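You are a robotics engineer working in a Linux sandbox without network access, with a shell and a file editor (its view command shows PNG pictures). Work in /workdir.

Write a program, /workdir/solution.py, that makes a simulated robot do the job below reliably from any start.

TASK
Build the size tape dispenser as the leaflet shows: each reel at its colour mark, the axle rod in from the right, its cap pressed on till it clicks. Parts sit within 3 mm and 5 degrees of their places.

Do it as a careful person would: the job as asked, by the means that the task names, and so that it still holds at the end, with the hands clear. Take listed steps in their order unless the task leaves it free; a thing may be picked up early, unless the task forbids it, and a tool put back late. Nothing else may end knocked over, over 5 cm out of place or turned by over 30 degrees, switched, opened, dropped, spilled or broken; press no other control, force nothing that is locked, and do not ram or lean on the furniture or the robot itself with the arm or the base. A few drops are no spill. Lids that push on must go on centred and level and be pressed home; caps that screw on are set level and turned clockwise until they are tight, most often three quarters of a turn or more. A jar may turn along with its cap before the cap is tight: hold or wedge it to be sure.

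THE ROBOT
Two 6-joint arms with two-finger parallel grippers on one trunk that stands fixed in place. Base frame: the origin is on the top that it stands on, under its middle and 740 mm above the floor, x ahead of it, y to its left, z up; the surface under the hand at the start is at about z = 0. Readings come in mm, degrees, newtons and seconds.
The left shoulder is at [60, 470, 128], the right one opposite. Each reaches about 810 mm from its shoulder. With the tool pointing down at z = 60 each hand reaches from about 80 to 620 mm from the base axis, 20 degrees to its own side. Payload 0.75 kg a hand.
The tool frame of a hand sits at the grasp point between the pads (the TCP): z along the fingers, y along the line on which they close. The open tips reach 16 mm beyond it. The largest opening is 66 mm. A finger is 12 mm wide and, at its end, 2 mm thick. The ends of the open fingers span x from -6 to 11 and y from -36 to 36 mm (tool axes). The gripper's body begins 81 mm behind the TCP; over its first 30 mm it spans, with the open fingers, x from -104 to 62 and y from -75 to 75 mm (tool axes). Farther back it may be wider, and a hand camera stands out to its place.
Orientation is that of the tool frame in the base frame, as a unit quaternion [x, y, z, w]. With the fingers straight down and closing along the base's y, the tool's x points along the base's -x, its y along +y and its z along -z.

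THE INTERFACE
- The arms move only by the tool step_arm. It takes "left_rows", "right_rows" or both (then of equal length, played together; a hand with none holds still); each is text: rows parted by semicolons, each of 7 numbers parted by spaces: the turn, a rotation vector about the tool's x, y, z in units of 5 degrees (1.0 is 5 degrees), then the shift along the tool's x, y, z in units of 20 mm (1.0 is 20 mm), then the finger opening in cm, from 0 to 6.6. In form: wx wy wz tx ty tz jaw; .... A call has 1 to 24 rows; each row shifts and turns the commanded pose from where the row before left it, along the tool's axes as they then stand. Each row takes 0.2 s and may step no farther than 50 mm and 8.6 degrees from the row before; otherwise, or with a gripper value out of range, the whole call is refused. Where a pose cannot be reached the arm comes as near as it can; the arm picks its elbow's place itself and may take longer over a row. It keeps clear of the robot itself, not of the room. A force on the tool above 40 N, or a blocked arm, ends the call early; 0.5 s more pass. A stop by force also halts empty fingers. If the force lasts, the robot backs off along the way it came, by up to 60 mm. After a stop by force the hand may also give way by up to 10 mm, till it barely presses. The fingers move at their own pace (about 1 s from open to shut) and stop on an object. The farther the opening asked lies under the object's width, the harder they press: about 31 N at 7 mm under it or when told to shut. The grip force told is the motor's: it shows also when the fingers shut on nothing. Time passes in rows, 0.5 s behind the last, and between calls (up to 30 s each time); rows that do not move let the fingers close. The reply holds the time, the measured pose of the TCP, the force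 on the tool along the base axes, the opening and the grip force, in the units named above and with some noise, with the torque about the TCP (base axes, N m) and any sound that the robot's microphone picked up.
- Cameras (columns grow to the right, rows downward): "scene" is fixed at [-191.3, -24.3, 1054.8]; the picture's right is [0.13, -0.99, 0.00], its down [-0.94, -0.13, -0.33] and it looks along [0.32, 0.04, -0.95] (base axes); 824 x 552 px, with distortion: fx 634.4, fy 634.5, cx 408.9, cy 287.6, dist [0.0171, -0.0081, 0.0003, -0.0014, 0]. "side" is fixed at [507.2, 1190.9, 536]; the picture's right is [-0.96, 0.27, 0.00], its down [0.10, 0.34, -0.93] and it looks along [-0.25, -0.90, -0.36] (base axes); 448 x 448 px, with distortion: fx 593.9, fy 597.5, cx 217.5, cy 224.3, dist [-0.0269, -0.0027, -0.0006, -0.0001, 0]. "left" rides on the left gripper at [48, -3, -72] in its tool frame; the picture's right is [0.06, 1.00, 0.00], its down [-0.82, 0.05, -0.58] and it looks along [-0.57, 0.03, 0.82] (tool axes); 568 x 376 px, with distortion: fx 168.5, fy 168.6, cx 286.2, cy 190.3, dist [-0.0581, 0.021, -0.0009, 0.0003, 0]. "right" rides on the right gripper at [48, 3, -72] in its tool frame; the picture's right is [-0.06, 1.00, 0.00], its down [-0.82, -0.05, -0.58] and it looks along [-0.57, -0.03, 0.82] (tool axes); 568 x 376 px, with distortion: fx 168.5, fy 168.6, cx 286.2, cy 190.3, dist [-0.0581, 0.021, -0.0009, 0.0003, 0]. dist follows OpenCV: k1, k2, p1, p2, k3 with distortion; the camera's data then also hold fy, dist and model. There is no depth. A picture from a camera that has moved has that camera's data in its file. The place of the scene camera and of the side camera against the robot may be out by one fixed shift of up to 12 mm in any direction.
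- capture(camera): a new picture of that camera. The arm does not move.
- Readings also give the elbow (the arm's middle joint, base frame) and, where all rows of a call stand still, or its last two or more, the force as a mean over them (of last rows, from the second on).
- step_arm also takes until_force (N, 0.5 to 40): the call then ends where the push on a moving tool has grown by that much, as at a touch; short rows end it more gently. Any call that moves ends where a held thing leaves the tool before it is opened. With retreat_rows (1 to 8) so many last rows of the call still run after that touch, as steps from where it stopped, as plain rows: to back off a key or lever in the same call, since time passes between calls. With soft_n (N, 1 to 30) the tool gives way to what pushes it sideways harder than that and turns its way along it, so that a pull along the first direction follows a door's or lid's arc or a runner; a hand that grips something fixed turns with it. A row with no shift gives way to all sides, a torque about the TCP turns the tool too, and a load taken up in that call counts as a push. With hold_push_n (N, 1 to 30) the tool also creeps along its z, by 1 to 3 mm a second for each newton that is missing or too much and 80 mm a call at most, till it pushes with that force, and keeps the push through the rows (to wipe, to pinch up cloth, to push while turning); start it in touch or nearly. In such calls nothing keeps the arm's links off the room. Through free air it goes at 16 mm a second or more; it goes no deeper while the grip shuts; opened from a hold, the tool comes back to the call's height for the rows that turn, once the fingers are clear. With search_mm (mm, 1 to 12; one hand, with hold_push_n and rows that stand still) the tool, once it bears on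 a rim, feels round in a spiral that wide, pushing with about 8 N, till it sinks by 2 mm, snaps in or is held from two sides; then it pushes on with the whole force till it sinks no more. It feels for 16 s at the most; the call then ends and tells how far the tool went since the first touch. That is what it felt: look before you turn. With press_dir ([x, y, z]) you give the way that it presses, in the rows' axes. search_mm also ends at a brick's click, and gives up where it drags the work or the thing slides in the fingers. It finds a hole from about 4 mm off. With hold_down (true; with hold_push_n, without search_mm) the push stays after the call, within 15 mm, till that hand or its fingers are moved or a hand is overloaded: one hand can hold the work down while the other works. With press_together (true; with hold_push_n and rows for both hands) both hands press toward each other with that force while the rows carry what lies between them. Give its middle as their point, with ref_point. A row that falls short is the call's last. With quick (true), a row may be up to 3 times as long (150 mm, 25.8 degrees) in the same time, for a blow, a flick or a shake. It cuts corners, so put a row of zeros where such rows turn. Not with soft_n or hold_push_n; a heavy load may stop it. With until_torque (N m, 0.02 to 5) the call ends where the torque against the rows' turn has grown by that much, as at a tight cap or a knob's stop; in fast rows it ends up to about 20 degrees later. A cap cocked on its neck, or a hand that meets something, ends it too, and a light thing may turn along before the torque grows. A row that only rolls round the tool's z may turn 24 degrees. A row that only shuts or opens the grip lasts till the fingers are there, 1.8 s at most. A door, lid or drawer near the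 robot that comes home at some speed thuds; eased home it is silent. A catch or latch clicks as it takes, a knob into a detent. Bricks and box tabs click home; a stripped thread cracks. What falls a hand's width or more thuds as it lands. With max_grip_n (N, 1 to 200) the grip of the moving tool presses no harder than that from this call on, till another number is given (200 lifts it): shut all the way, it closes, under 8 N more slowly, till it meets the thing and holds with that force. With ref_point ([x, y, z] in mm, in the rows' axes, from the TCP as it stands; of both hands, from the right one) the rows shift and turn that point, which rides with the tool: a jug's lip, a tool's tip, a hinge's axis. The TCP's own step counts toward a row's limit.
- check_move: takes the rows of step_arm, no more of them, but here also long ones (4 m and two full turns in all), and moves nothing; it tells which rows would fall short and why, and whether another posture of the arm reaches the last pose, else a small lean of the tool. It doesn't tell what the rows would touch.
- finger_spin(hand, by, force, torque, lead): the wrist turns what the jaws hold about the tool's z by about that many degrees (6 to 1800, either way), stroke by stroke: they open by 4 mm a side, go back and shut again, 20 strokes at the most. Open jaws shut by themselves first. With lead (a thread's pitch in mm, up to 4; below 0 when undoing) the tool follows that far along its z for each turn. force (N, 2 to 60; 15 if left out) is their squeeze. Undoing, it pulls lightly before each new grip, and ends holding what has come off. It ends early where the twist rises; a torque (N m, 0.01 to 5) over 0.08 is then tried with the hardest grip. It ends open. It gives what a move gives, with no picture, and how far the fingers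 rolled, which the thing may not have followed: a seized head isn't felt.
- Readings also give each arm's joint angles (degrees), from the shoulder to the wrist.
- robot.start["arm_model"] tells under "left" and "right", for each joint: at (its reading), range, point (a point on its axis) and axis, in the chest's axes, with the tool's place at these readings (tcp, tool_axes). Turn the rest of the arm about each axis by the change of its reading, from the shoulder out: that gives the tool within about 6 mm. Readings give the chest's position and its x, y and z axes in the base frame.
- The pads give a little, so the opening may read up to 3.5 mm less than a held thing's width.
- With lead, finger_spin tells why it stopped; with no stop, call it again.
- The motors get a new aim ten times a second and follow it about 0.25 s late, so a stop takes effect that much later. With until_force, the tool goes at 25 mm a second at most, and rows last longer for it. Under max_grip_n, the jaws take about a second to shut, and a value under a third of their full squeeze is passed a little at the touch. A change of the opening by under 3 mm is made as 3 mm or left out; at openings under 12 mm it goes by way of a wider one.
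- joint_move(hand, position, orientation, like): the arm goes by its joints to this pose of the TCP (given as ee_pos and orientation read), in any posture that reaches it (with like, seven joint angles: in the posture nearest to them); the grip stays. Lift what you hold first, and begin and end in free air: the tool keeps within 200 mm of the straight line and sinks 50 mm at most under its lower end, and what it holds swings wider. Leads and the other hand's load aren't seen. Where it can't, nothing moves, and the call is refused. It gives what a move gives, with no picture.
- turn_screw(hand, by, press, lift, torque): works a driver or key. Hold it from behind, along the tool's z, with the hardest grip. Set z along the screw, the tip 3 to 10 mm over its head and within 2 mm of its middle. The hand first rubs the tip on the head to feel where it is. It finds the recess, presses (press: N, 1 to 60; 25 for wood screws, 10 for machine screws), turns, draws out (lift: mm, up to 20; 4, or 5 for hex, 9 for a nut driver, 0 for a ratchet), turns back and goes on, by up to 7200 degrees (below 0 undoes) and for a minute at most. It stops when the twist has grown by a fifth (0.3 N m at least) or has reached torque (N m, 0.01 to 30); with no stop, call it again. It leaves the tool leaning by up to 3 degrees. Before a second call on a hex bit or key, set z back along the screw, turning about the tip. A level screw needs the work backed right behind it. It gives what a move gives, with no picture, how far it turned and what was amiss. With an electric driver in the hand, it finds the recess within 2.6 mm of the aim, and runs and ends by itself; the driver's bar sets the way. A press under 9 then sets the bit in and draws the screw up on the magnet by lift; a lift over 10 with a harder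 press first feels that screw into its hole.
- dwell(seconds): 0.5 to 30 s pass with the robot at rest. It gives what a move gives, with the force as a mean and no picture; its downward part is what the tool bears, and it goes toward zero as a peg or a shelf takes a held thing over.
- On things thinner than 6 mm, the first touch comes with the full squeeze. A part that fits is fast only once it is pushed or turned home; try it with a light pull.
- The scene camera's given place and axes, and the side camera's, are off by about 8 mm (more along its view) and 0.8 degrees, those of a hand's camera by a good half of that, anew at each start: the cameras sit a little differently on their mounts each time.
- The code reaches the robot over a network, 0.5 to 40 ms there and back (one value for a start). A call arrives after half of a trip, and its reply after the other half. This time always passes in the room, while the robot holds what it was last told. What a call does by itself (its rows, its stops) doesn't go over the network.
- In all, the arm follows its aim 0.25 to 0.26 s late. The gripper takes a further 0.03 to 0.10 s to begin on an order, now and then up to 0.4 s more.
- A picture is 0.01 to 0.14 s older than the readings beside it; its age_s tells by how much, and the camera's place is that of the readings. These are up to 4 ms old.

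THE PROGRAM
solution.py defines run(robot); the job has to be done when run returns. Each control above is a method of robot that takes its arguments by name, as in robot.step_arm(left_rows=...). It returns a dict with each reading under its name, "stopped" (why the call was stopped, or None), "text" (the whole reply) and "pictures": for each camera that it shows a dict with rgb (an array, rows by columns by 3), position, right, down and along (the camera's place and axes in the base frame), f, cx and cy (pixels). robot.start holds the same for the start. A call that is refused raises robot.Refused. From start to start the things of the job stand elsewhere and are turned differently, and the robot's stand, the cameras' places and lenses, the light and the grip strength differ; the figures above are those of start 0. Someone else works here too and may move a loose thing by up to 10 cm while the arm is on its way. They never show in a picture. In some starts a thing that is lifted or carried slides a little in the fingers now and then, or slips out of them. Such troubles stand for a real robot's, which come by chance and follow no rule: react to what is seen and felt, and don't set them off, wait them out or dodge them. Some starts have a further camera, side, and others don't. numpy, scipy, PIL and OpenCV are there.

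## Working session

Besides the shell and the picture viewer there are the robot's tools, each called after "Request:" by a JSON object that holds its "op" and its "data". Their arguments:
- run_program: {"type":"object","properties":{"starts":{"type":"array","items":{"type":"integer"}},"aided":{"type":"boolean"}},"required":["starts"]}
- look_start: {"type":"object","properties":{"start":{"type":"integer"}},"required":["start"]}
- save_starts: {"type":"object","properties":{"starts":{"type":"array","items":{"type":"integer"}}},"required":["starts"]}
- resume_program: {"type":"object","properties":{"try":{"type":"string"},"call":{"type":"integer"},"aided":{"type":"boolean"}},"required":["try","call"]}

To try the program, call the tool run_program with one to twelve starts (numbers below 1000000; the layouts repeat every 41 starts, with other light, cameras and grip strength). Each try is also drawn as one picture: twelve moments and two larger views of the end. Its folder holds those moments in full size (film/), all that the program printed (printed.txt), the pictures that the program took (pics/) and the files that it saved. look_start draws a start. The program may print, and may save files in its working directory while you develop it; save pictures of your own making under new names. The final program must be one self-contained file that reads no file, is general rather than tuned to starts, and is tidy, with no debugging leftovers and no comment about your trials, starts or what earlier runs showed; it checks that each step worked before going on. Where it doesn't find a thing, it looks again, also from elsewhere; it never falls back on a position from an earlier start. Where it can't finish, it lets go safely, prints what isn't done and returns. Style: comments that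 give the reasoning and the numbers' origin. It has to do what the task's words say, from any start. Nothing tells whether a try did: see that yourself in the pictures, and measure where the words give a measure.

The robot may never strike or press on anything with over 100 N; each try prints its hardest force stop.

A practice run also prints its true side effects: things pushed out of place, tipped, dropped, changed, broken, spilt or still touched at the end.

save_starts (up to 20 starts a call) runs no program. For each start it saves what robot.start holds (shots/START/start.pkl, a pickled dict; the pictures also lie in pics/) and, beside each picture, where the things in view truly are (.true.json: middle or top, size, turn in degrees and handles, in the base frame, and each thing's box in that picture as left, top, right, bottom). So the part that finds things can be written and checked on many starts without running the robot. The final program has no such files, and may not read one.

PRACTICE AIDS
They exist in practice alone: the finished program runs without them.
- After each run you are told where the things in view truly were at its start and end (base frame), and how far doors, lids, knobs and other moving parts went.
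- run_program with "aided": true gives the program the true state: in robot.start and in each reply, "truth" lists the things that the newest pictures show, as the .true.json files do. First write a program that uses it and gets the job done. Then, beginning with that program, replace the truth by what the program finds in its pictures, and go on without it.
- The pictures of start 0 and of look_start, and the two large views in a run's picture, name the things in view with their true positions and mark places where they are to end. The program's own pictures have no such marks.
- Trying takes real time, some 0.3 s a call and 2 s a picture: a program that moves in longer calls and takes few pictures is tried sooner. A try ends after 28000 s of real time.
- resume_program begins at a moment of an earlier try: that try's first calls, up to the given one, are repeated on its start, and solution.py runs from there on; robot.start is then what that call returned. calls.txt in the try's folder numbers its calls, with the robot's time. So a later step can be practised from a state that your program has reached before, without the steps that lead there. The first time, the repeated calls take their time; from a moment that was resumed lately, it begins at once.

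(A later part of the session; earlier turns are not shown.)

Request:
{"op": "run_program", "data": {"starts": [3,8], "aided": true}}

```text
start 3: the program ran to its end; ended at 339 s after 296 calls; force stops 0; side effects: tr wall1 is still touched; picture: runs/014_start3/film.png
truly, at the start (base frame, mm): tape dispenser base middle [337.0, 0.0, 14.0], turned -90.0 degrees; plywood divider middle [327.0, 364.0, 43.0], turned -90.0 degrees; plywood divider middle [327.0, 322.0, 43.0], turned -90.0 degrees; plywood divider middle [327.0, 280.0, 43.0], turned -90.0 degrees; plywood divider middle [327.0, 238.0, 43.0], turned -90.0 degrees; plywood divider middle [327.0, 196.0, 43.0], turned -90.0 degrees; size tape reel middle [359.0, -280.0, 20.0], turned -90.0 degrees; size tape reel middle [292.0, -162.0, 20.0], turned 57.0 degrees; size tape reel middle [399.0, -186.0, 20.0], turned -173.0 degrees; size tape reel middle [275.0, -280.0, 20.0], turned 30.0 degrees; axle rod middle [347.0, -415.0, 26.0], turned -90.0 degrees; guide roller middle [347.0, -339.0, 26.0], turned -90.0 degrees; guide roller middle [347.0, -377.0, 26.0], turned -90.0 degrees; end cap middle [546.0, -251.0, 10.0], turned -94.0 degrees; tape dispenser leaflet middle [581.0, 9.0, 133.0], turned -88.0 degrees; reel board middle [347.0, -300.0, 13.0], turned -90.0 degrees
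truly, at the end (base frame, mm): tape dispenser base middle [334.0, 0.0, 14.0], turned -90.0 degrees; plywood divider middle [320.0, 377.0, 43.0], turned -90.0 degrees; plywood divider middle [337.0, 42.0, 66.0], turned -90.0 degrees; plywood divider middle [338.0, 1.0, 48.0], turned -90.0 degrees; plywood divider middle [338.0, -42.0, 48.0], turned -90.0 degrees; plywood divider middle [338.0, -83.0, 48.0], turned -90.0 degrees; size tape reel middle [359.0, -280.0, 20.0], turned -90.0 degrees; size tape reel middle [292.0, -162.0, 20.0], turned 57.0 degrees; size tape reel middle [399.0, -186.0, 20.0], turned -173.0 degrees; size tape reel middle [275.0, -280.0, 20.0], turned 30.0 degrees; axle rod middle [347.0, -415.0, 26.0], turned -90.0 degrees; guide roller middle [347.0, -339.0, 26.0], turned -90.0 degrees; guide roller middle [347.0, -377.0, 26.0], turned -90.0 degrees; end cap middle [546.0, -251.0, 10.0], turned -94.0 degrees; hemmed pair of shorts middle [332.0, -576.0, 32.0], its own corners (two of the hem, then the upper outer ends) [[317.0, -557.0, 1.0], [319.0, -639.0, 1.0], [383.0, -635.0, 3.0], [384.0, -515.0, 2.0]], the middle of its top edge [394.0, -573.0, 2.0], 16% lying open; tape dispenser leaflet middle [581.0, 9.0, 133.0], turned -88.0 degrees
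] off 2.37 [-0.16  1.61 16.06  0.57 -0.48  0.24]
[204 250s] miss 0.96 [ 0.59  2.27 11.97 -0.03  0.    0.15] [ 0.8  -0.03 10.87 -0.48 -0.15  0.25]
[207 252s]   #35 base+divider BASE 546/0.82 DIVIDER 157/0.62 DIVIDER 130/0.66 DIVIDER 85/0.33
[207 252s] off 1.25 [ 0.33  0.78 16.57  0.    0.05  0.17]
[218 261s] miss 6.11 [-0.05 -1.48  6.45  0.23  0.05  0.09] [-0.14 -1.58  6.47 -0.   -0.12 -0.08]
[219 262s] down [-0.14 -1.82  1.48 -0.37 -0.18 -0.17] [ 3.3 -7.6  8.2]
[224 266s]   #36 base+divider BASE 579/0.80 DIVIDER 176/0.80 DIVIDER 136/0.68 DIVIDER 67/0.82
[224 266s] seated [ 0.12  0.06 -0.16 -0.08  0.21 -0.16] [1.26 0.43 1.93 0.84 1.57 0.26]
[224 266s] checkpoint div
[228 272s]   #37 holder+divider HOLDER 446/0.89 DIVIDER 94/0.80 DIVIDER 185/0.84
[233 278s] took divider 5.10
[240 286s]   #38 base+divider BASE 409/0.73 DIVIDER 128/0.74 DIVIDER 164/0.84 DIVIDER 145/0.61 DIVIDER 92/0.37
[240 286s] off 5.41 [ 1.76 -1.28 30.56  0.02 -0.19  0.02]
[243 289s]   #39 base+divider BASE 385/0.76 DIVIDER 79/0.91 DIVIDER 140/0.81 DIVIDER 132/0.58 DIVIDER 89/0.33
[243 289s] off 0.87 [ 0.65  0.4  17.44 -0.    0.04 -0.06]
[248 295s] miss 0.89 [ 0.4  -2.01 11.93 -0.33 -0.41 -0.24] [ 0.85 -2.93 11.98 -0.64 -0.72 -0.04]
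[251 297s]   #40 base+divider BASE 424/0.79 DIVIDER 61/0.90 DIVIDER 124/0.74 DIVIDER 118/0.59 DIVIDER 89/0.31
[251 297s] off 2.48 [-1.76  0.17 15.07  0.5   0.28 -0.15]
[258 304s] miss 0.86 [ 0.05 -2.31 12.18 -0.74 -0.26  0.06] [ 0.57 -2.79 11.84 -0.87 -0.42  0.03]
[261 306s]   #41 base+divider BASE 394/0.78 DIVIDER 67/0.94 DIVIDER 131/0.80 DIVIDER 124/0.54 DIVIDER 90/0.31
[261 306s] off 1.50 [-0.37  0.41 15.16  0.02  0.12 -0.1 ]
[266 312s] miss 0.95 [ 0.61  1.22 12.03 -0.26 -0.19  0.03] [ 0.75  0.28 10.26 -0.47 -0.3   0.16]
[269 314s]   #42 base+divider BASE 409/0.76 DIVIDER 67/0.94 DIVIDER 133/0.82 DIVIDER 124/0.56 DIVIDER 80/0.41
[269 314s] off 2.37 [-1.38  1.44 16.38  0.1   0.31 -0.09]
[280 324s] miss 2.36 [ 1.24 -3.25 16.27 -0.64 -0.57 -0.17] [ 1.45 -4.23 15.08 -0.92 -0.75 -0.43]
[283 326s]   #43 base+divider BASE 413/0.75 DIVIDER 22/0.91 DIVIDER 99/0.75 DIVIDER 107/0.51 DIVIDER 85/0.27
[283 326s] off 6.05 [-1.02  1.86  6.43  1.24  0.99 -0.09]
[289 332s]   #44 base+divider BASE 419/0.79 DIVIDER 87/0.91 DIVIDER 140/0.80 DIVIDER 126/0.55 DIVIDER 96/0.24
[289 332s] off 1.98 [-1.73 -0.26 19.07 -0.34  0.23  0.03]
[295 338s] miss 0.44 [ 0.61 -1.62 10.67 -0.28 -0.08  0.08] [ 0.44 -1.77  7.78 -0.26 -0.14 -0.01]
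[296 339s] TROUBLE the divider does not enter its slot

start 8: the program ran to its end; ended at 262 s after 199 calls; force stops 0; side effects: none; picture: runs/014_start8/film.png
truly, at the start (base frame, mm): tape dispenser base middle [287.0, 50.0, 14.0], turned -90.0 degrees; plywood divider middle [277.0, 414.0, 43.0], turned -90.0 degrees; plywood divider middle [277.0, 372.0, 43.0], turned -90.0 degrees; plywood divider middle [277.0, 330.0, 43.0], turned -90.0 degrees; plywood divider middle [277.0, 288.0, 43.0], turned -90.0 degrees; plywood divider middle [277.0, 246.0, 43.0], turned -90.0 degrees; size tape reel middle [309.0, -230.0, 20.0], turned -90.0 degrees; size tape reel middle [217.0, -123.0, 20.0], turned 15.0 degrees; size tape reel middle [339.0, -113.0, 20.0], turned -89.0 degrees; size tape reel middle [225.0, -230.0, 20.0], turned 30.0 degrees; axle rod middle [297.0, -365.0, 26.0], turned -90.0 degrees; guide roller middle [297.0, -289.0, 26.0], turned -90.0 degrees; guide roller middle [297.0, -327.0, 26.0], turned -90.0 degrees; end cap middle [463.0, -168.0, 10.0], turned 150.0 degrees; tape dispenser leaflet middle [542.0, 80.0, 133.0], turned -86.0 degrees; reel board middle [297.0, -250.0, 13.0], turned -90.0 degrees
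truly, at the end (base frame, mm): tape dispenser base middle [287.0, 50.0, 14.0], turned -90.0 degrees; plywood divider middle [291.0, 134.0, 48.0], turned -90.0 degrees; plywood divider middle [291.0, 92.0, 48.0], turned -90.0 degrees; plywood divider middle [291.0, 50.0, 48.0], turned -90.0 degrees; plywood divider middle [291.0, 8.0, 48.0], turned -90.0 degrees; plywood divider middle [290.0, -34.0, 48.0], turned -90.0 degrees; size tape reel middle [309.0, -230.0, 20.0], turned -90.0 degrees; size tape reel middle [217.0, -123.0, 20.0], turned 15.0 degrees; size tape reel middle [339.0, -113.0, 20.0], turned -89.0 degrees; size tape reel middle [225.0, -230.0, 20.0], turned 30.0 degrees; axle rod middle [297.0, -365.0, 26.0], turned -90.0 degrees; guide roller middle [297.0, -289.0, 26.0], turned -90.0 degrees; guide roller middle [297.0, -327.0, 26.0], turned -90.0 degrees; end cap middle [463.0, -168.0, 10.0], turned 150.0 degrees; hemmed pair of shorts middle [281.0, -526.0, 32.0], its own corners (two of the hem, then the upper outer ends) [[267.0, -507.0, 1.0], [269.0, -589.0, 1.0], [333.0, -585.0, 3.0], [334.0, -465.0, 2.0]], the middle of its top edge [344.0, -523.0, 2.0], 16% lying open; divider holder middle [277.0, 334.0, 10.0], turned -89.0 degrees
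DER 157/0.93 DIVIDER 159/0.79
[123 177s] took divider 5.20
[130 185s]   #26 base+divider BASE 445/0.75 DIVIDER 123/0.72 DIVIDER 115/0.64 DIVIDER 60/0.63
[130 185s] off 4.98 [ 2.02 -1.64 29.08  0.25 -0.03  0.21]
[133 188s]   #27 base+divider BASE 424/0.76 DIVIDER 100/0.60 DIVIDER 113/0.51 DIVIDER 61/0.66
[133 188s] off 1.37 [ 1.15  0.26 17.49  0.32 -0.08  0.01]
[136 192s] miss 0.84 [-0.68  0.36  8.79 -0.29 -0.21 -0.07] [ 0.08 -0.19  6.8  -0.44 -0.01  0.01]
[137 193s] down [ 0.18 -0.29  0.03 -0.61 -0.16  0.24] [0.8 0.3 5.8]
[142 197s]   #28 base+divider BASE 478/0.76 DIVIDER 125/0.70 DIVIDER 120/0.56 DIVIDER 105/0.90
[142 197s] seated [ 0.05 -0.05  0.07  0.24  0.07  0.08] [0.94 0.42 1.09 0.79 1.03 0.22]
[142 197s] checkpoint div
[146 203s]   #29 holder+divider HOLDER 403/0.89 DIVIDER 72/0.89 DIVIDER 160/0.87
[150 208s] took divider 5.20
[157 216s]   #30 base+divider BASE 287/0.64 DIVIDER 78/0.77 DIVIDER 122/0.83 DIVIDER 112/0.71 DIVIDER 63/0.62
[157 216s] off 5.52 [ 2.01 -1.29 30.52  0.19 -0.34  0.21]
[160 219s]   #31 base+divider BASE 273/0.66 DIVIDER 26/0.88 DIVIDER 92/0.80 DIVIDER 116/0.54 DIVIDER 65/0.57
[160 219s] off 1.01 [-0.13  0.64 17.98  0.27  0.15 -0.15]
[166 225s] miss 0.47 [ 0.45 -0.51 10.28 -0.02 -0.3   0.11] [ 0.16 -0.61  4.71 -0.07  0.11  0.08]
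[167 226s] down [ 0.63 -1.57 -0.36 -0.2  -0.24 -0.04] [ 0.4 -2.6 10.3]
[172 230s]   #32 base+divider BASE 328/0.61 DIVIDER 89/0.72 DIVIDER 119/0.84 DIVIDER 107/0.66 DIVIDER 102/0.87
[172 230s] seated [ 0.51  0.    0.01 -0.02 -0.09 -0.  ] [0.83 0.4  0.95 0.76 0.94 0.24]
[172 230s] checkpoint div
[176 237s]   #33 holder+divider HOLDER 455/0.93 DIVIDER 89/0.70
[180 241s] took divider 5.20
[187 249s]   #34 base+divider BASE 173/0.51 DIVIDER 35/0.46 DIVIDER 84/0.90 DIVIDER 127/0.83 DIVIDER 110/0.73 DIVIDER 63/0.57
[187 249s] off 5.86 [ 2.1  -1.24 31.59 -0.01 -0.05  0.31]
[190 253s]   #35 base+divider BASE 157/0.53 DIVIDER 0/0.00 DIVIDER 23/1.00 DIVIDER 92/0.78 DIVIDER 105/0.54 DIVIDER 67/0.51
[190 253s] off 1.22 [ 0.86  0.41 17.07  0.2   0.16  0.22]
[193 257s] miss 0.79 [-0.75  0.33  9.33 -0.23 -0.15 -0.06] [-0.34 -0.22  5.85 -0.06 -0.1  -0.12]
[194 258s] down [-0.29  0.12  0.09 -0.4  -0.3   0.19] [ 0.1 -1.5  6.3]
[199 262s]   #36 base+divider BASE 194/0.49 DIVIDER 43/0.47 DIVIDER 90/0.93 DIVIDER 124/0.82 DIVIDER 114/0.62 DIVIDER 66/0.94
[199 262s] seated [-0.05  0.11 -0.15 -0.22 -0.11  0.06] [0.95 0.43 1.1  0.84 1.03 0.26]
[199 262s] checkpoint div
[199 262s] TROUBLE there is no room to grasp the red reel
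```

```bash
cd /workdir && ls && wc -l src/* dev/*.py && cat dev/build.sh dev/resume.sh && cat src/10_geometry.py src/20_vision.py
```

```text
__pycache__
dev
pics
runs
shots
solution.py
src
start0
v
   129 src/10_geometry.py
   448 src/20_vision.py
    90 src/30_shapes.py
   100 src/40_hand.py
   185 src/50_arm.py
    70 src/60_setup.py
   296 src/70_bench.py
   220 src/80_job.py
    45 dev/arm1.py
    38 dev/cal0.py
    71 dev/common.py
    16 dev/core.py
    55 dev/debug.py
    37 dev/exp1.py
    22 dev/exp2.py
    22 dev/exp3.py
    22 dev/exp4.py
    26 dev/exp5.py
    26 dev/fing1.py
    26 dev/fing2.py
    25 dev/fing3.py
    72 dev/fing4.py
    13 dev/layouts.py
    34 dev/lib0.py
    10 dev/mont.py
    29 dev/old_shapes.py
   340 dev/old_vision.py
    12 dev/run1.py
    15 dev/t.py
    10 dev/t2.py
    36 dev/tune.py
    30 dev/tv.py
  2570 total
#!/bin/bash
# build.sh extra.py : sources + debugging + extra
cd /workdir; cat src/[1-9]*.py dev/debug.py ${1:+dev/$1} > solution.py; python -m py_compile solution.py && echo built
#!/bin/bash
# resume.sh extra.py checkpoint.pkl
cd /workdir; dev/build.sh $1; echo "STATE = '$(base64 -w0 $2)'" >> solution.py; echo "DEV['calls'] = $((10#$(basename $2 | cut -d_ -f2)))" >> solution.py
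import cv2
import numpy as np
from scipy.optimize import least_squares
from scipy.spatial.transform import Rotation

# ---------------------------------------------------------------------------
# Poses (4 x 4, mm and degrees)
# ---------------------------------------------------------------------------

norm = np.linalg.norm
inv = np.linalg.inv


def unit(v):
    v = np.asarray(v, float)
    return v / np.maximum(norm(v, axis=-1, keepdims=True), 1e-9)


def pose(position=(0, 0, 0), axes=None):
    T = np.eye(4)
    T[:3, 3] = position
    if axes is not None:
        T[:3, :3] = axes
    return T


def shift(x=0.0, y=0.0, z=0.0):
    return pose((x, y, z))


def turn(axis, degrees):
    return pose(axes=Rotation.from_euler(axis, degrees, degrees=True).as_matrix())


def step_pose(v):
    """The pose of a shift v[:3] and a rotation vector v[3:]."""
    return pose(v[:3], Rotation.from_rotvec(np.radians(v[3:6])).as_matrix())


def pose_step(T):
    """The inverse of step_pose."""
    return np.r_[T[:3, 3], np.degrees(Rotation.from_matrix(T[:3, :3]).as_rotvec())]


def apply(T, points):
    return np.asarray(points, float) @ T[:3, :3].T + T[:3, 3]


def yaw_of(T):
    return np.degrees(np.arctan2(T[1, 0], T[0, 0]))


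def angle_between(a, b):
    return np.degrees(np.arccos(np.clip(unit(a) @ unit(b), -1, 1)))


def between(A, B, share):
    """The pose that lies this share of the straight way from A to B."""
    return A @ step_pose(share * pose_step(inv(A) @ B))


def level_pose(x, y, yaw):
    return shift(x, y) @ turn('z', yaw)


def flattened(T):
    return level_pose(T[0, 3], T[1, 3], yaw_of(T))


def spun(T, toward):
    """T turned about its own y till its z points as nearly as can be toward a direction."""
    x, _, z = np.asarray(toward, float) @ T[:3, :3]
    return T @ turn('y', np.degrees(np.arctan2(x, z)))


UP = np.array([0.0, 0.0, 1.0])
# Fingers straight down, closing along y.
DOWN = pose(axes=np.diag([-1.0, 1.0, -1.0]))

# ---------------------------------------------------------------------------
# The arms' links, from robot.start['arm_model'] with all joints turned to zero.
# Joints: waist, shoulder, elbow, forearm roll, wrist pitch, wrist roll.
# ---------------------------------------------------------------------------

UPPER_ARM, FOREARM, HAND = np.array([59.55, 0.0, 300.0]), 300.0, 199.8
JOINT_LOW = np.array([-175, -104, 2, -175, -105, -175.0])
JOINT_HIGH = np.array([175, 70, 178, 175, 126, 175.0])


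def joint_frames(shoulder, q):
    """The frames behind each joint, and the tool's last."""
    frames, T = [], pose(shoulder)
    links = (np.zeros(3), np.zeros(3), UPPER_ARM, np.zeros(3), (0, 0, FOREARM), np.zeros(3))
    for link, about_y, a in zip(links, (0, 1, 1, 0, 1, 0), np.radians(q)):
        c, s = np.cos(a), np.sin(a)
        T = T @ pose(link, [[c, 0, s], [0, 1, 0], [-s, 0, c]] if about_y else [[c, -s, 0], [s, c, 0], [0, 0, 1]])
        frames.append(T)
    return frames + [T @ shift(z=HAND)]


def forward(shoulder, q):
    return joint_frames(shoulder, q)[-1]


def backward(shoulder, T, near=None):
    """Joint angles for a tool pose, with the elbow up; out of reach, the arm is straight.

    Of the wrist's two postures it takes the one nearer to the angles near, else the usual one.
    """
    wrist = T[:3, 3] - HAND * T[:3, 2] - shoulder
    upper, crook = norm(UPPER_ARM), np.arctan2(UPPER_ARM[0], UPPER_ARM[2])
    bend = np.arccos(np.clip((wrist @ wrist - upper ** 2 - FOREARM ** 2) / (2 * upper * FOREARM), -1, 1))
    lean = np.arctan2(norm(wrist[:2]), wrist[2]) - np.arctan2(FOREARM * np.sin(bend), upper + FOREARM * np.cos(bend))
    q = np.degrees([np.arctan2(wrist[1], wrist[0]), lean - crook, bend + crook])
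    R = (turn('z', q[0]) @ turn('y', q[1] + q[2]))[:3, :3].T @ T[:3, :3]
    angles = np.degrees([np.arctan2(R[1, 2], R[0, 2]), np.arccos(np.clip(R[2, 2], -1, 1)),
                         np.arctan2(R[2, 1], -R[2, 0])])
    flipped = (angles * [1, -1, 1] + [0, 180, 0] + 720) % 360 - 180
    if near is not None and norm(flipped - near[3:]) < norm(angles - near[3:]):
        angles = flipped
    return np.r_[q, angles]


def jacobian(shoulder, q):
    """How the TCP shifts (mm) and turns (degrees), in the room's axes, per degree of each joint."""
    frames = joint_frames(shoulder, q)
    axes = np.array([F[:3, 1 if about_y else 2] for F, about_y in zip(frames, (0, 1, 1, 0, 1, 0))])
    levers = np.array([frames[-1][:3, 3] - F[:3, 3] for F in frames[:6]])
    return np.c_[np.radians(np.cross(axes, levers)), axes].T


# ---------------------------------------------------------------------------
# Pictures and the fitting of shapes to their edges
# ---------------------------------------------------------------------------

# Colours (RGB) of the materials' upward faces as the hand cameras show them.
PAINT = dict(table=(165, 165, 150), walnut=(142, 90, 60), groove=(45, 25, 15),
             ply=(205, 172, 115), rack=(75, 76, 80), board=(165, 130, 86),
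             red=(178, 53, 54), yellow=(228, 184, 59), green=(60, 127, 73),
             blue=(68, 93, 158), tape=(200, 195, 180), orange=(187, 91, 28),
             brass=(125, 89, 28), steel=(120, 118, 114), black=(34, 32, 32),
             hole=(40, 30, 20))
MATERIALS = list(PAINT)
VAGUE = ('groove', 'hole', 'tape', 'steel')     # no colour to go by
# Brightness, red against green and yellow against blue. Brightness counts
# least, as shadows change it most.
OPPONENT = np.array([[1 / 6, 1 / 6, 1 / 6], [1.2, -1.2, 0], [0.45, 0.45, -0.9]], np.float32)
PAINT_FEATURES = np.array([PAINT[m] for m in MATERIALS], float) @ OPPONENT.T


def tint_of(rgb):
    rgb = np.log(np.asarray(rgb, np.float32) + 10)
    return np.stack([rgb.mean(-1), rgb[..., 0] - rgb[..., 1], rgb[..., 1] - rgb[..., 2]], -1)


class Picture:
    """One camera picture with its lens; T is the camera's pose (x right, y down, z along)."""

    def __init__(self, data):
        self.rgb = np.asarray(data['rgb'])
        self.height, self.width = self.rgb.shape[:2]
        self.focal = np.array([data['f'], data.get('fy', data['f'])], float)
        self.centre = np.array([data['cx'], data['cy']], float)
        self.dist = np.array(data.get('dist', np.zeros(5)), float)
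        axes = np.c_[data['right'], data['down'], data['along']]
        self.T = pose(data['position'], Rotation.from_matrix(axes).as_matrix())
        self.features = cv2.GaussianBlur(self.rgb.astype(np.float32) @ OPPONENT.T, (0, 0), 0.6)
        self.blind = np.zeros((self.height, self.width), bool)
        # A fit may move the camera by about sigma along and about the axes of pivot.
        self.pivot, self.sigma = self.T.copy(), np.zeros(6)
        self._tints = None

    def move(self, M):
        self.T, self.pivot = M @ self.T, M @ self.pivot

    def _distort(self, xy):
        k1, k2, p1, p2, k3 = self.dist
        x, y = xy[..., 0], xy[..., 1]
        r2 = np.minimum(x * x + y * y, 6.0)     # the polynomial holds inside the picture only
        gain = 1 + r2 * (k1 + r2 * (k2 + r2 * k3))
        return np.stack([x * gain + 2 * p1 * x * y + p2 * (r2 + 2 * x * x),
                         y * gain + p1 * (r2 + 2 * y * y) + 2 * p2 * x * y], -1)

    def pixels(self, local):
        """Pixels of points given in the camera's own axes."""
        xy = local[..., :2] / np.maximum(local[..., 2:], 1.0)
        return self._distort(xy) * self.focal + self.centre

    def project(self, points):
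        return self.pixels(apply(inv(self.T), points))

    def rays(self, uv):
        """Unit directions of the rays through pixels, in the room's axes."""
        want = (np.asarray(uv, float) - self.centre) / self.focal
        xy = want.copy()
        for _ in range(12):
            xy += 0.8 * (want - self._distort(xy))
        return unit(np.concatenate([xy, np.ones_like(xy[..., :1])], -1)) @ self.T[:3, :3].T

    def on_level(self, uv, z):
        """Where the rays through pixels meet the level plane at height z."""
        d = self.rays(uv)
        return self.T[:3, 3] + d * (z - self.T[2, 3]) / np.minimum(d[..., 2:], -1e-6)

    def sample(self, uv, image=None):
        """Values between the pixels; uv is rows x columns x 2."""
        uv = uv.astype(np.float32)
        return cv2.remap(self.features if image is None else image, uv[..., 0], uv[..., 1],
                         cv2.INTER_LINEAR, borderMode=cv2.BORDER_REPLICATE)

    def shows(self, uv, margin=3):
        """Which pixels lie inside the picture and not behind the hand's own fingers."""
        u, v = uv[..., 0], uv[..., 1]
        inside = (u > margin) & (u < self.width - 1 - margin) & (v > margin) & (v < self.height - 1 - margin)
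        return inside & ~self.blind[np.where(inside, v, 0).astype(int), np.where(inside, u, 0).astype(int)]

    def tints(self):
        """Log brightness and log colour ratios, balanced so that the grey table has its usual colour."""
        if self._tints is None:
            tints, table = tint_of(cv2.GaussianBlur(self.rgb, (0, 0), 0.8)), tint_of(PAINT['table'])
            grid = np.stack(np.meshgrid(np.arange(0, 480, 12), np.arange(-480, 481, 12), [0]), -1).reshape(-1, 3)
            grid = grid[(grid - self.T[:3, 3]) @ self.T[:3, 2] > 20]
            uv = self.project(grid)
            u, v = uv[self.shows(uv)].astype(int).T
            grey = tints[v, u]
            grey = grey[(norm(grey[:, 1:] - table[1:], axis=1) < 0.22) & (grey[:, 0] > table[0] - 0.6)]
            self._tints = tints + (table - np.median(grey, 0) if len(grey) > 40 else 0)
        return self._tints


class Shape:
    """A rigid shape of boxes and cylinders, with sample points along their edges."""

    def __init__(self):
        self.boxes, self.rounds = [], []
        self.points, self.tangents = np.zeros((0, 3)), np.zeros((0, 3))

    def line(self, a, b, spacing=3.0):
        a, b = np.array(a, float), np.array(b, float)
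        n = max(1, int(round(norm(b - a) / spacing)))
        self.points = np.r_[self.points, a + (b - a) * ((np.arange(n) + 0.5) / n)[:, None]]
        self.tangents = np.r_[self.tangents, np.tile(unit(b - a), (n, 1))]

    def box(self, xs, ys, zs, material, spacing=3.0):
        """A box between the given bounds; without a spacing it only hides what is behind it."""
        self.boxes.append((np.array([xs, ys, zs], float).T, MATERIALS.index(material)))
        if spacing:
            for i in (0, 1):
                for j in (0, 1):
                    self.line((xs[0], ys[i], zs[j]), (xs[1], ys[i], zs[j]), spacing)
                    self.line((xs[i], ys[0], zs[j]), (xs[i], ys[1], zs[j]), spacing)
                    self.line((xs[i], ys[j], zs[0]), (xs[i], ys[j], zs[1]), spacing)
        return self

    def round(self, radius, ys, material, x=0.0, z=0.0, spacing=2.0):
        """A cylinder along y through (x, z)."""
        self.rounds.append((radius, np.array(ys, float), np.array([x, 0, z], float),
                            MATERIALS.index(material), spacing))
        if spacing:
            a = np.linspace(0, 2 * np.pi, max(12, int(2 * np.pi * radius / spacing)), endpoint=False)
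            for y in ys if abs(ys[1] - ys[0]) > 0.2 else ys[:1]:
                self.points = np.r_[self.points, np.c_[x + radius * np.cos(a), 0 * a + y, z + radius * np.sin(a)]]
                self.tangents = np.r_[self.tangents, np.c_[-np.sin(a), 0 * a, np.cos(a)]]
        return self

    def edges(self, eye):
        """The edge samples, with the cylinders' outlines as seen from eye."""
        points, tangents = [self.points], [self.tangents]
        for radius, ys, middle, _, spacing in self.rounds:
            n = int((ys[1] - ys[0]) / spacing) if spacing else 0
            to_eye = (eye - middle)[[0, 2]]
            if n == 0 or norm(to_eye) < 1.05 * radius:
                continue
            y = ys[0] + (ys[1] - ys[0]) * (np.arange(n) + 0.5) / n
            for side in (-1, 1):
                a = np.arctan2(to_eye[1], to_eye[0]) + side * np.arccos(radius / norm(to_eye))
                points.append(middle + np.c_[0 * y + radius * np.cos(a), y, 0 * y + radius * np.sin(a)])
                tangents.append(np.tile([0.0, 1.0, 0.0], (n, 1)))
        return np.concatenate(points), np.concatenate(tangents)

    def cast(self, eye, rays):
        """Distance, material and surface normal of the first hit of each ray."""
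        rays = np.where(np.abs(rays) < 1e-9, 1e-9, rays)
        depth, paint, normal = np.full(len(rays), np.inf), np.zeros(len(rays), int), np.zeros((len(rays), 3))
        for bounds, material in self.boxes:
            t = (bounds[:, None, :] - eye) / rays
            enter = t.min(0)
            near = enter.max(1)
            hit = np.flatnonzero((near < t.max(0).min(1)) & (near > 0) & (near < depth))
            axis = enter[hit].argmax(1)
            depth[hit], paint[hit], normal[hit] = near[hit], material, 0
            normal[hit, axis] = -np.sign(rays[hit, axis])
        for radius, ys, middle, material, _ in self.rounds:
            o, d = (eye - middle)[[0, 2]], rays[:, [0, 2]]
            a, b = (d * d).sum(1), d @ o
            square = b * b - a * (o @ o - radius ** 2)
            root = np.sqrt(np.maximum(square, 0))
            t = (ys[:, None] - eye[1]) / rays[:, 1]
            side, end = (-b - root) / a, t.min(0)
            near = np.maximum(side, end)
            hit = np.flatnonzero((square > 0) & (near < np.minimum((-b + root) / a, t.max(0)))
                                 & (near > 0) & (near < depth))
            depth[hit], paint[hit] = near[hit], material
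            outward = (eye - middle + rays[hit] * near[hit, None]) * [1, 0, 1] / radius
            normal[hit] = np.where((side > end)[hit, None], outward, -np.sign(rays[hit]) * [0, 1, 0])
        return depth, paint, normal

    def distance(self, points, enough):
        """How far each point lies outside the shape; beyond enough, only roughly."""
        if len(self.points):
            rough = np.maximum(self.points.min(0) - points, points - self.points.max(0)).max(1)
            if rough.min() > enough:
                return rough
        gaps = [np.maximum(bounds[0] - points, points - bounds[1]) for bounds, _ in self.boxes]
        gaps += [np.c_[norm((points - middle)[:, [0, 2]], axis=1) - radius,
                       np.maximum(ys[0] - points[:, 1], points[:, 1] - ys[1])] for radius, ys, middle, _, _ in self.rounds]
        return np.min([norm(np.maximum(g, 0), axis=1) + np.minimum(g.max(1), 0) for g in gaps], 0)


class Body:
    """A shape at a pose, for one fit.

    sigma: how far it may be off, along and about its own axes (0: not at all).
    on: a body that it sits in, or a picture whose hand holds it; it moves with that.
    used: False if it only hides other things.
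    """

    def __init__(self, shape, T, sigma=(0,) * 6, on=None, used=True):
        self.shape, self.T, self.sigma = shape, T.copy(), np.array(sigma, float)
        self.on, self.used = on, used
        self.seen, self.match, self.spread = 0, 0.0, self.sigma

    @property
    def pivot(self):
        return self.T

    def move(self, M):
        self.T = M @ self.T


def look_through(pic, bodies, uv, ground):
    """Distance and expected colour of what the pixels uv show."""
    eye, rays = pic.T[:3, 3], pic.rays(uv)
    depth = np.full(len(uv), 1e4)
    paint, normal = np.full(len(uv), MATERIALS.index(ground)), np.tile([0.0, 0.0, 1.0], (len(uv), 1))
    for body in bodies:
        d, m, n = body.shape.cast(apply(inv(body.T), eye), rays @ body.T[:3, :3])
        hit = d < depth
        depth[hit], paint[hit], normal[hit] = d[hit], m[hit], n[hit] @ body.T[:3, :3].T
    # The light comes from above: upright faces show about half as bright.
    shade = 0.55 + 0.45 * np.clip(normal[:, 2], -0.3, 1)
    return depth, PAINT_FEATURES[paint] * shade[:, None]


def visible_edges(pic, bodies, ground):
    """The edge samples in view: owner, point, pixel normal and expected colour step."""
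    eye = pic.T[:3, 3]
    owner, points, tangents = [], [], []
    for i, body in enumerate(bodies):
        if body.used:
            p, t = body.shape.edges(apply(inv(body.T), eye))
            owner.append(np.full(len(p), i))
            points.append(apply(body.T, p))
            tangents.append(t @ body.T[:3, :3].T)
    owner, points, tangents = map(np.concatenate, (owner, points, tangents))
    uv = pic.project(points)
    along = pic.project(points + tangents) - uv
    keep = pic.shows(uv) & ((points - eye) @ pic.T[:3, 2] > 15)
    # An edge seen end on says little; of samples that crowd in one place, one is enough.
    keep &= norm(np.cross(tangents, unit(points - eye)), axis=1) > 0.2
    owner, points, uv, along = owner[keep], points[keep], uv[keep], unit(along[keep])
    across = np.c_[-along[:, 1], along[:, 0]]
    across *= np.where(across @ [0.8, 0.6] < 0, -1, 1)[:, None]
    offsets = np.array([-0.15, 0.15, -1.3, 1.3])
    depth, colour = look_through(pic, bodies, (uv + offsets[:, None, None] * across).reshape(-1, 2), ground)
    depth, colour = depth.reshape(4, -1), colour.reshape(4, -1, 3)
    step, wide_step = colour[1] - colour[0], colour[3] - colour[2]
    size = norm(step, axis=1)
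    keep = (depth[:2].min(0) > norm(points - eye, axis=1) - 3.5) & (size > 12)
    # Where a second edge runs within the blur, the two cannot be told apart.
    keep &= norm(wide_step - step, axis=1) < 0.6 * size
    cell = np.c_[np.floor(uv / 2), np.round(across * 1.2)][keep]
    index = np.flatnonzero(keep)[np.unique(cell, axis=0, return_index=True)[1]]
    return owner[index], points[index], across[index], step[index]


def edge_strength(pic, uv, across, step, reach):
    """How well the picture shows the expected colour step, every half pixel across each edge."""
    offsets = np.arange(-reach - 1.5, reach + 1.6, 0.5)
    line = uv[:, None] + offsets[None, :, None] * across[:, None]
    along = np.c_[across[:, 1], -across[:, 0]][:, None]
    profile = (pic.sample(line - along) + pic.sample(line) + pic.sample(line + along)) / 3
    change = profile[:, 4:] - profile[:, :-4]
    # Steps count in proportion to the brightness about them, so shadows do no harm.
    light = 95 / (15 + profile[..., 0].max(1))
    strength = np.einsum('nkc,nc->nk', change, unit(step)) * (light / np.sqrt(45 * norm(step, axis=1)))[:, None]
    return offsets[2:-2], np.where(pic.shows(line[:, 2:-2], 1), strength, 0)


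def nearest_edges(pic, uv, across, step, reach):
    """For each sample the offset (pixels) of the likeliest edge and its weight (0: none)."""
    offsets, strength = edge_strength(pic, uv, across, step, reach)
    middle = strength[:, 1:-1]
    peak = (middle >= strength[:, :-2]) & (middle > strength[:, 2:]) & (middle > 0.1)
    merit = np.where(peak, np.sqrt(np.clip(middle, 0, 0.8)) * np.exp(-0.5 * (offsets[1:-1] / reach) ** 2), 0)
    k, n = merit.argmax(1) + 1, np.arange(len(uv))
    a, b, c = strength[n, k - 1], strength[n, k], strength[n, k + 1]
    offset = offsets[k] + 0.25 * (a - c) / np.minimum(a - 2 * b + c, -1e-6) * (merit.max(1) > 0)
    return offset, np.where(merit.max(1) > 0, np.clip(b / 0.4, 0, 1), 0)


def twist(points, T):
    """How points move (n x 3 x 6) with small steps (mm, degrees) along and about the axes of T."""
    axes = T[:3, :3].T
    turning = np.radians(np.cross(axes[None], (points - T[:3, 3])[:, None]))
    return np.concatenate([np.broadcast_to(axes, turning.shape), turning], 1).transpose(0, 2, 1)


def move_all(things, steps):
    """Moves each picture and body by its own step and by that of what carries it."""
    moves = [t.pivot @ step_pose(step) @ inv(t.pivot) for t, step in zip(things, steps)]
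    for thing, move in zip(things, moves):
        carrier = getattr(thing, 'on', None)
        thing.move(moves[things.index(carrier)] @ move if carrier in things else move)


def fit(pictures, bodies, reaches=(6, 4, 2.5, 1.5), ground='table'):
    """Moves the cameras and the bodies till the bodies' edges lie on those of the pictures.

    Each pass looks for edges within its reach (pixels). Afterwards each body tells how
    many of its samples were in view (seen), what share was found (match) and how sure
    its pose is (spread, covariance).
    """
    things = pictures + bodies
    sigma = np.concatenate([t.sigma for t in things])
    free = sigma > 0
    total = np.zeros(len(sigma))
    for reach in reaches:
        parts = []
        for pic in pictures:
            owner, points, across, step = visible_edges(pic, bodies, ground)
            if len(owner) == 0:
                continue
            uv = pic.project(points)
            slope = np.stack([((pic.project(points + 0.1 * e) - uv) * across).sum(1) * 10 for e in np.eye(3)], 1)
            J = np.zeros((len(uv), len(things), 6))
            J[:, things.index(pic)] = -np.einsum('nc,ncd->nd', slope, twist(points, pic.pivot))
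            for i, body in enumerate(bodies):
                mine = owner == i
                for moved in (body, body.on):
                    if moved in things:
                        J[mine, things.index(moved)] += np.einsum('nc,ncd->nd', slope[mine],
                                                                  twist(points[mine], moved.pivot))
            parts.append((owner, J.reshape(len(uv), -1)[:, free], *nearest_edges(pic, uv, across, step, reach)))
        if not parts:
            break
        owner, J, offset, weight = map(np.concatenate, zip(*parts))
        x = np.zeros(free.sum())
        # Neighbouring samples err alike, so each counts as if it were 1.2 pixels unsure.
        for width in reach * np.array([1.0, 0.6, 0.4, 0.3, 0.3, 0.3]):
            w = weight / (1 + ((offset - J @ x) / max(width, 0.5)) ** 2) ** 2 / 1.2 ** 2
            H = (J.T * w) @ J + np.diag(sigma[free] ** -2.0)
            x = np.linalg.solve(H, (J.T * w) @ offset - total[free] / sigma[free] ** 2)
        change, covariance = np.zeros(len(sigma)), np.zeros((len(sigma), len(sigma)))
        change[free], covariance[np.ix_(free, free)] = x, inv(H)
        total += change
        move_all(things, change.reshape(-1, 6))
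        for i, thing in enumerate(things):
            thing.covariance = covariance[6 * i:6 * i + 6, 6 * i:6 * i + 6]
            thing.spread = np.sqrt(np.diag(thing.covariance))
        found = (weight > 0.3) & (np.abs(offset - J @ x) < 0.9)
        for i, body in enumerate(bodies):
            body.seen = int((owner == i).sum())
            body.match = found[owner == i].sum() / max(body.seen, 1)


def search(pic, bodies, ground='table', tries=2500):
    """Brings the camera and the first body near their fit from far off: random trial poses,
    narrowed down on ever sharper copies of the picture. Bodies that sit in the first go along."""
    main = bodies[0]
    riders = [i for i, b in enumerate(bodies) if b is main or b.on is main]
    owner, points, across, step = visible_edges(pic, bodies, ground)
    random = np.random.default_rng(0)
    index = random.permutation(np.flatnonzero(np.isin(owner, riders)))[:260]
    if len(index) < 6:
        return
    points, across, step = points[index], across[index], step[index]
    sigma = np.r_[pic.sigma * (main.on is not pic), main.sigma]

    def moves(trials, T):
        M = np.tile(np.eye(4), (len(trials), 1, 1))
        M[:, :3, :3], M[:, :3, 3] = Rotation.from_rotvec(np.radians(trials[:, 3:])).as_matrix(), trials[:, :3]
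        return T @ M @ inv(T)

    def project(trials):
        M = inv(moves(trials[:, :6], pic.pivot) @ pic.T) @ moves(trials[:, 6:], main.T)
        return pic.pixels(points @ M[:, :3, :3].transpose(0, 2, 1) + M[:, None, :3, 3])

    trials = np.r_[np.zeros((1, 12)), 1.2 * random.normal(size=(tries, 12))] * (sigma > 0)
    # The blur matches the spacing of the trials, in pixels.
    scatter = np.median(norm(project(trials[1:200] * sigma) - pic.project(points), axis=2))
    for width in (0.45, 0.25, 0.14, 0.08, 0.04):
        blur = float(np.clip(0.45 * width * scatter, 0.8, 4.0))
        image = cv2.GaussianBlur(pic.features, (0, 0), blur)
        uv = project(trials * sigma)
        low, high = pic.sample(uv - 1.2 * blur * across, image), pic.sample(uv + 1.2 * blur * across, image)
        light = 95 / (15 + np.maximum(low[..., 0], high[..., 0]))
        strength = ((high - low) * unit(step)).sum(2) * light / np.sqrt(45 * norm(step, axis=1))
        score = np.where(pic.shows(uv, 1), np.clip(strength, -0.2, 0.6), 0.05).mean(1) - 0.001 * (trials ** 2).sum(1)
        best = trials[np.argsort(-score)[:40]]
        trials = np.r_[best, np.repeat(best, tries // 80, 0)]
        trials[40:] += 0.6 * width * random.normal(size=trials[40:].shape) * (sigma > 0)
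    steps = np.zeros((1 + len(bodies), 6))
    steps[:2] = (best[0] * sigma).reshape(2, 6)
    move_all([pic] + bodies, steps)


def likeness(tints, material):
    """From 0 to 1: how much tints look like the material, lit or in shade."""
    paint = tint_of(PAINT[material])
    off = tints - paint
    bright = np.maximum(np.maximum(off[..., 0] - 0.2, -0.7 - off[..., 0]), 0) / 0.2
    # Strong colours fade or deepen with the light far more than their hue changes.
    depth, hue = norm(paint[1:]), unit(paint[1:] + 1e-3)
    along = off[..., 1:] @ hue / (0.08 + 0.27 * depth)
    aside = off[..., 1:] @ np.array([-hue[1], hue[0]]) / (0.07 + 0.07 * depth)
    return np.exp(-0.5 * (bright ** 2 + along ** 2 + aside ** 2)).astype(np.float32)


def spot(pic, shape, T, level, radius, yaws=(0,), cell=2.0, most=3):
    """Looks for a shape within radius of the pose T, turned about the upright by any of yaws.

    The picture is flattened onto the plane at height level and compared with the shape's
    colours, which also have to end at its outline. Gives the best few as (score, pose).
    """
    extent = int(norm(shape.points, axis=1).max() * 1.25 / cell) + 6
    span = extent + int(radius / cell)
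    steps = np.arange(-span, span + 1) * cell
    ground = np.stack(np.meshgrid(T[0, 3] + steps, T[1, 3] + steps, [level], indexing='ij'), -1)[:, :, 0]
    eye, uv = pic.T[:3, 3], pic.project(ground)
    shown = (pic.shows(uv, 1) & ((ground - eye) @ pic.T[:3, 2] > 20)).astype(np.float32)
    tints = pic.sample(uv, pic.tints())
    middle = slice(span - extent, span + extent + 1)
    rays = unit(ground[middle, middle] - eye).reshape(-1, 3)
    maps, scores, poses = {}, [], []

    def total(image, mask):
        return cv2.matchTemplate(image, mask.astype(np.float32), cv2.TM_CCORR)

    for yaw in yaws:
        poses.append(pose(T[:3, 3], (turn('z', yaw) @ T)[:3, :3]))
        depth, paint, _ = shape.cast(apply(inv(poses[-1]), eye), rays @ poses[-1][:3, :3])
        paint = np.where(np.isfinite(depth), paint, -1).reshape(2 * extent + 1, -1)
        counts = {m: (paint == i).sum() for i, m in enumerate(MATERIALS) if m not in VAGUE and (paint == i).any()}
        if not counts:
            return []
        for m in counts:
            if m not in maps:
                maps[m] = likeness(tints, m) * shown
        inner = np.isin(paint, [MATERIALS.index(m) for m in counts])
        away = cv2.distanceTransform((paint < 0).astype(np.uint8), cv2.DIST_L2, 3) * cell
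        rim = (away > 3) & (away < 12)
        # What is out of view counts for nothing, but at least half has to be in view.
        inside = sum(total(maps[m], paint == MATERIALS.index(m)) for m in counts)
        inside /= np.maximum(total(shown, inner), 0.5 * inner.sum()) + 0.1 * inner.sum()
        outside = total(maps[max(counts, key=counts.get)], rim) / np.maximum(total(shown, rim), 0.3 * rim.sum())
        scores.append(inside - outside)
    turned, score = np.argmax(scores, 0), np.max(scores, 0)
    x, y = np.meshgrid(*[steps[extent:len(steps) - extent]] * 2, indexing='ij')
    score[np.hypot(x, y) > radius + cell] = -1
    found = []
    for _ in range(most):
        k = np.unravel_index(score.argmax(), score.shape)
        if score[k] > 0.1:
            found.append((float(score[k]), shift(x[k], y[k]) @ poses[turned[k]]))
        score[np.hypot(x - x[k], y - y[k]) < 22] = -1
    return found
```

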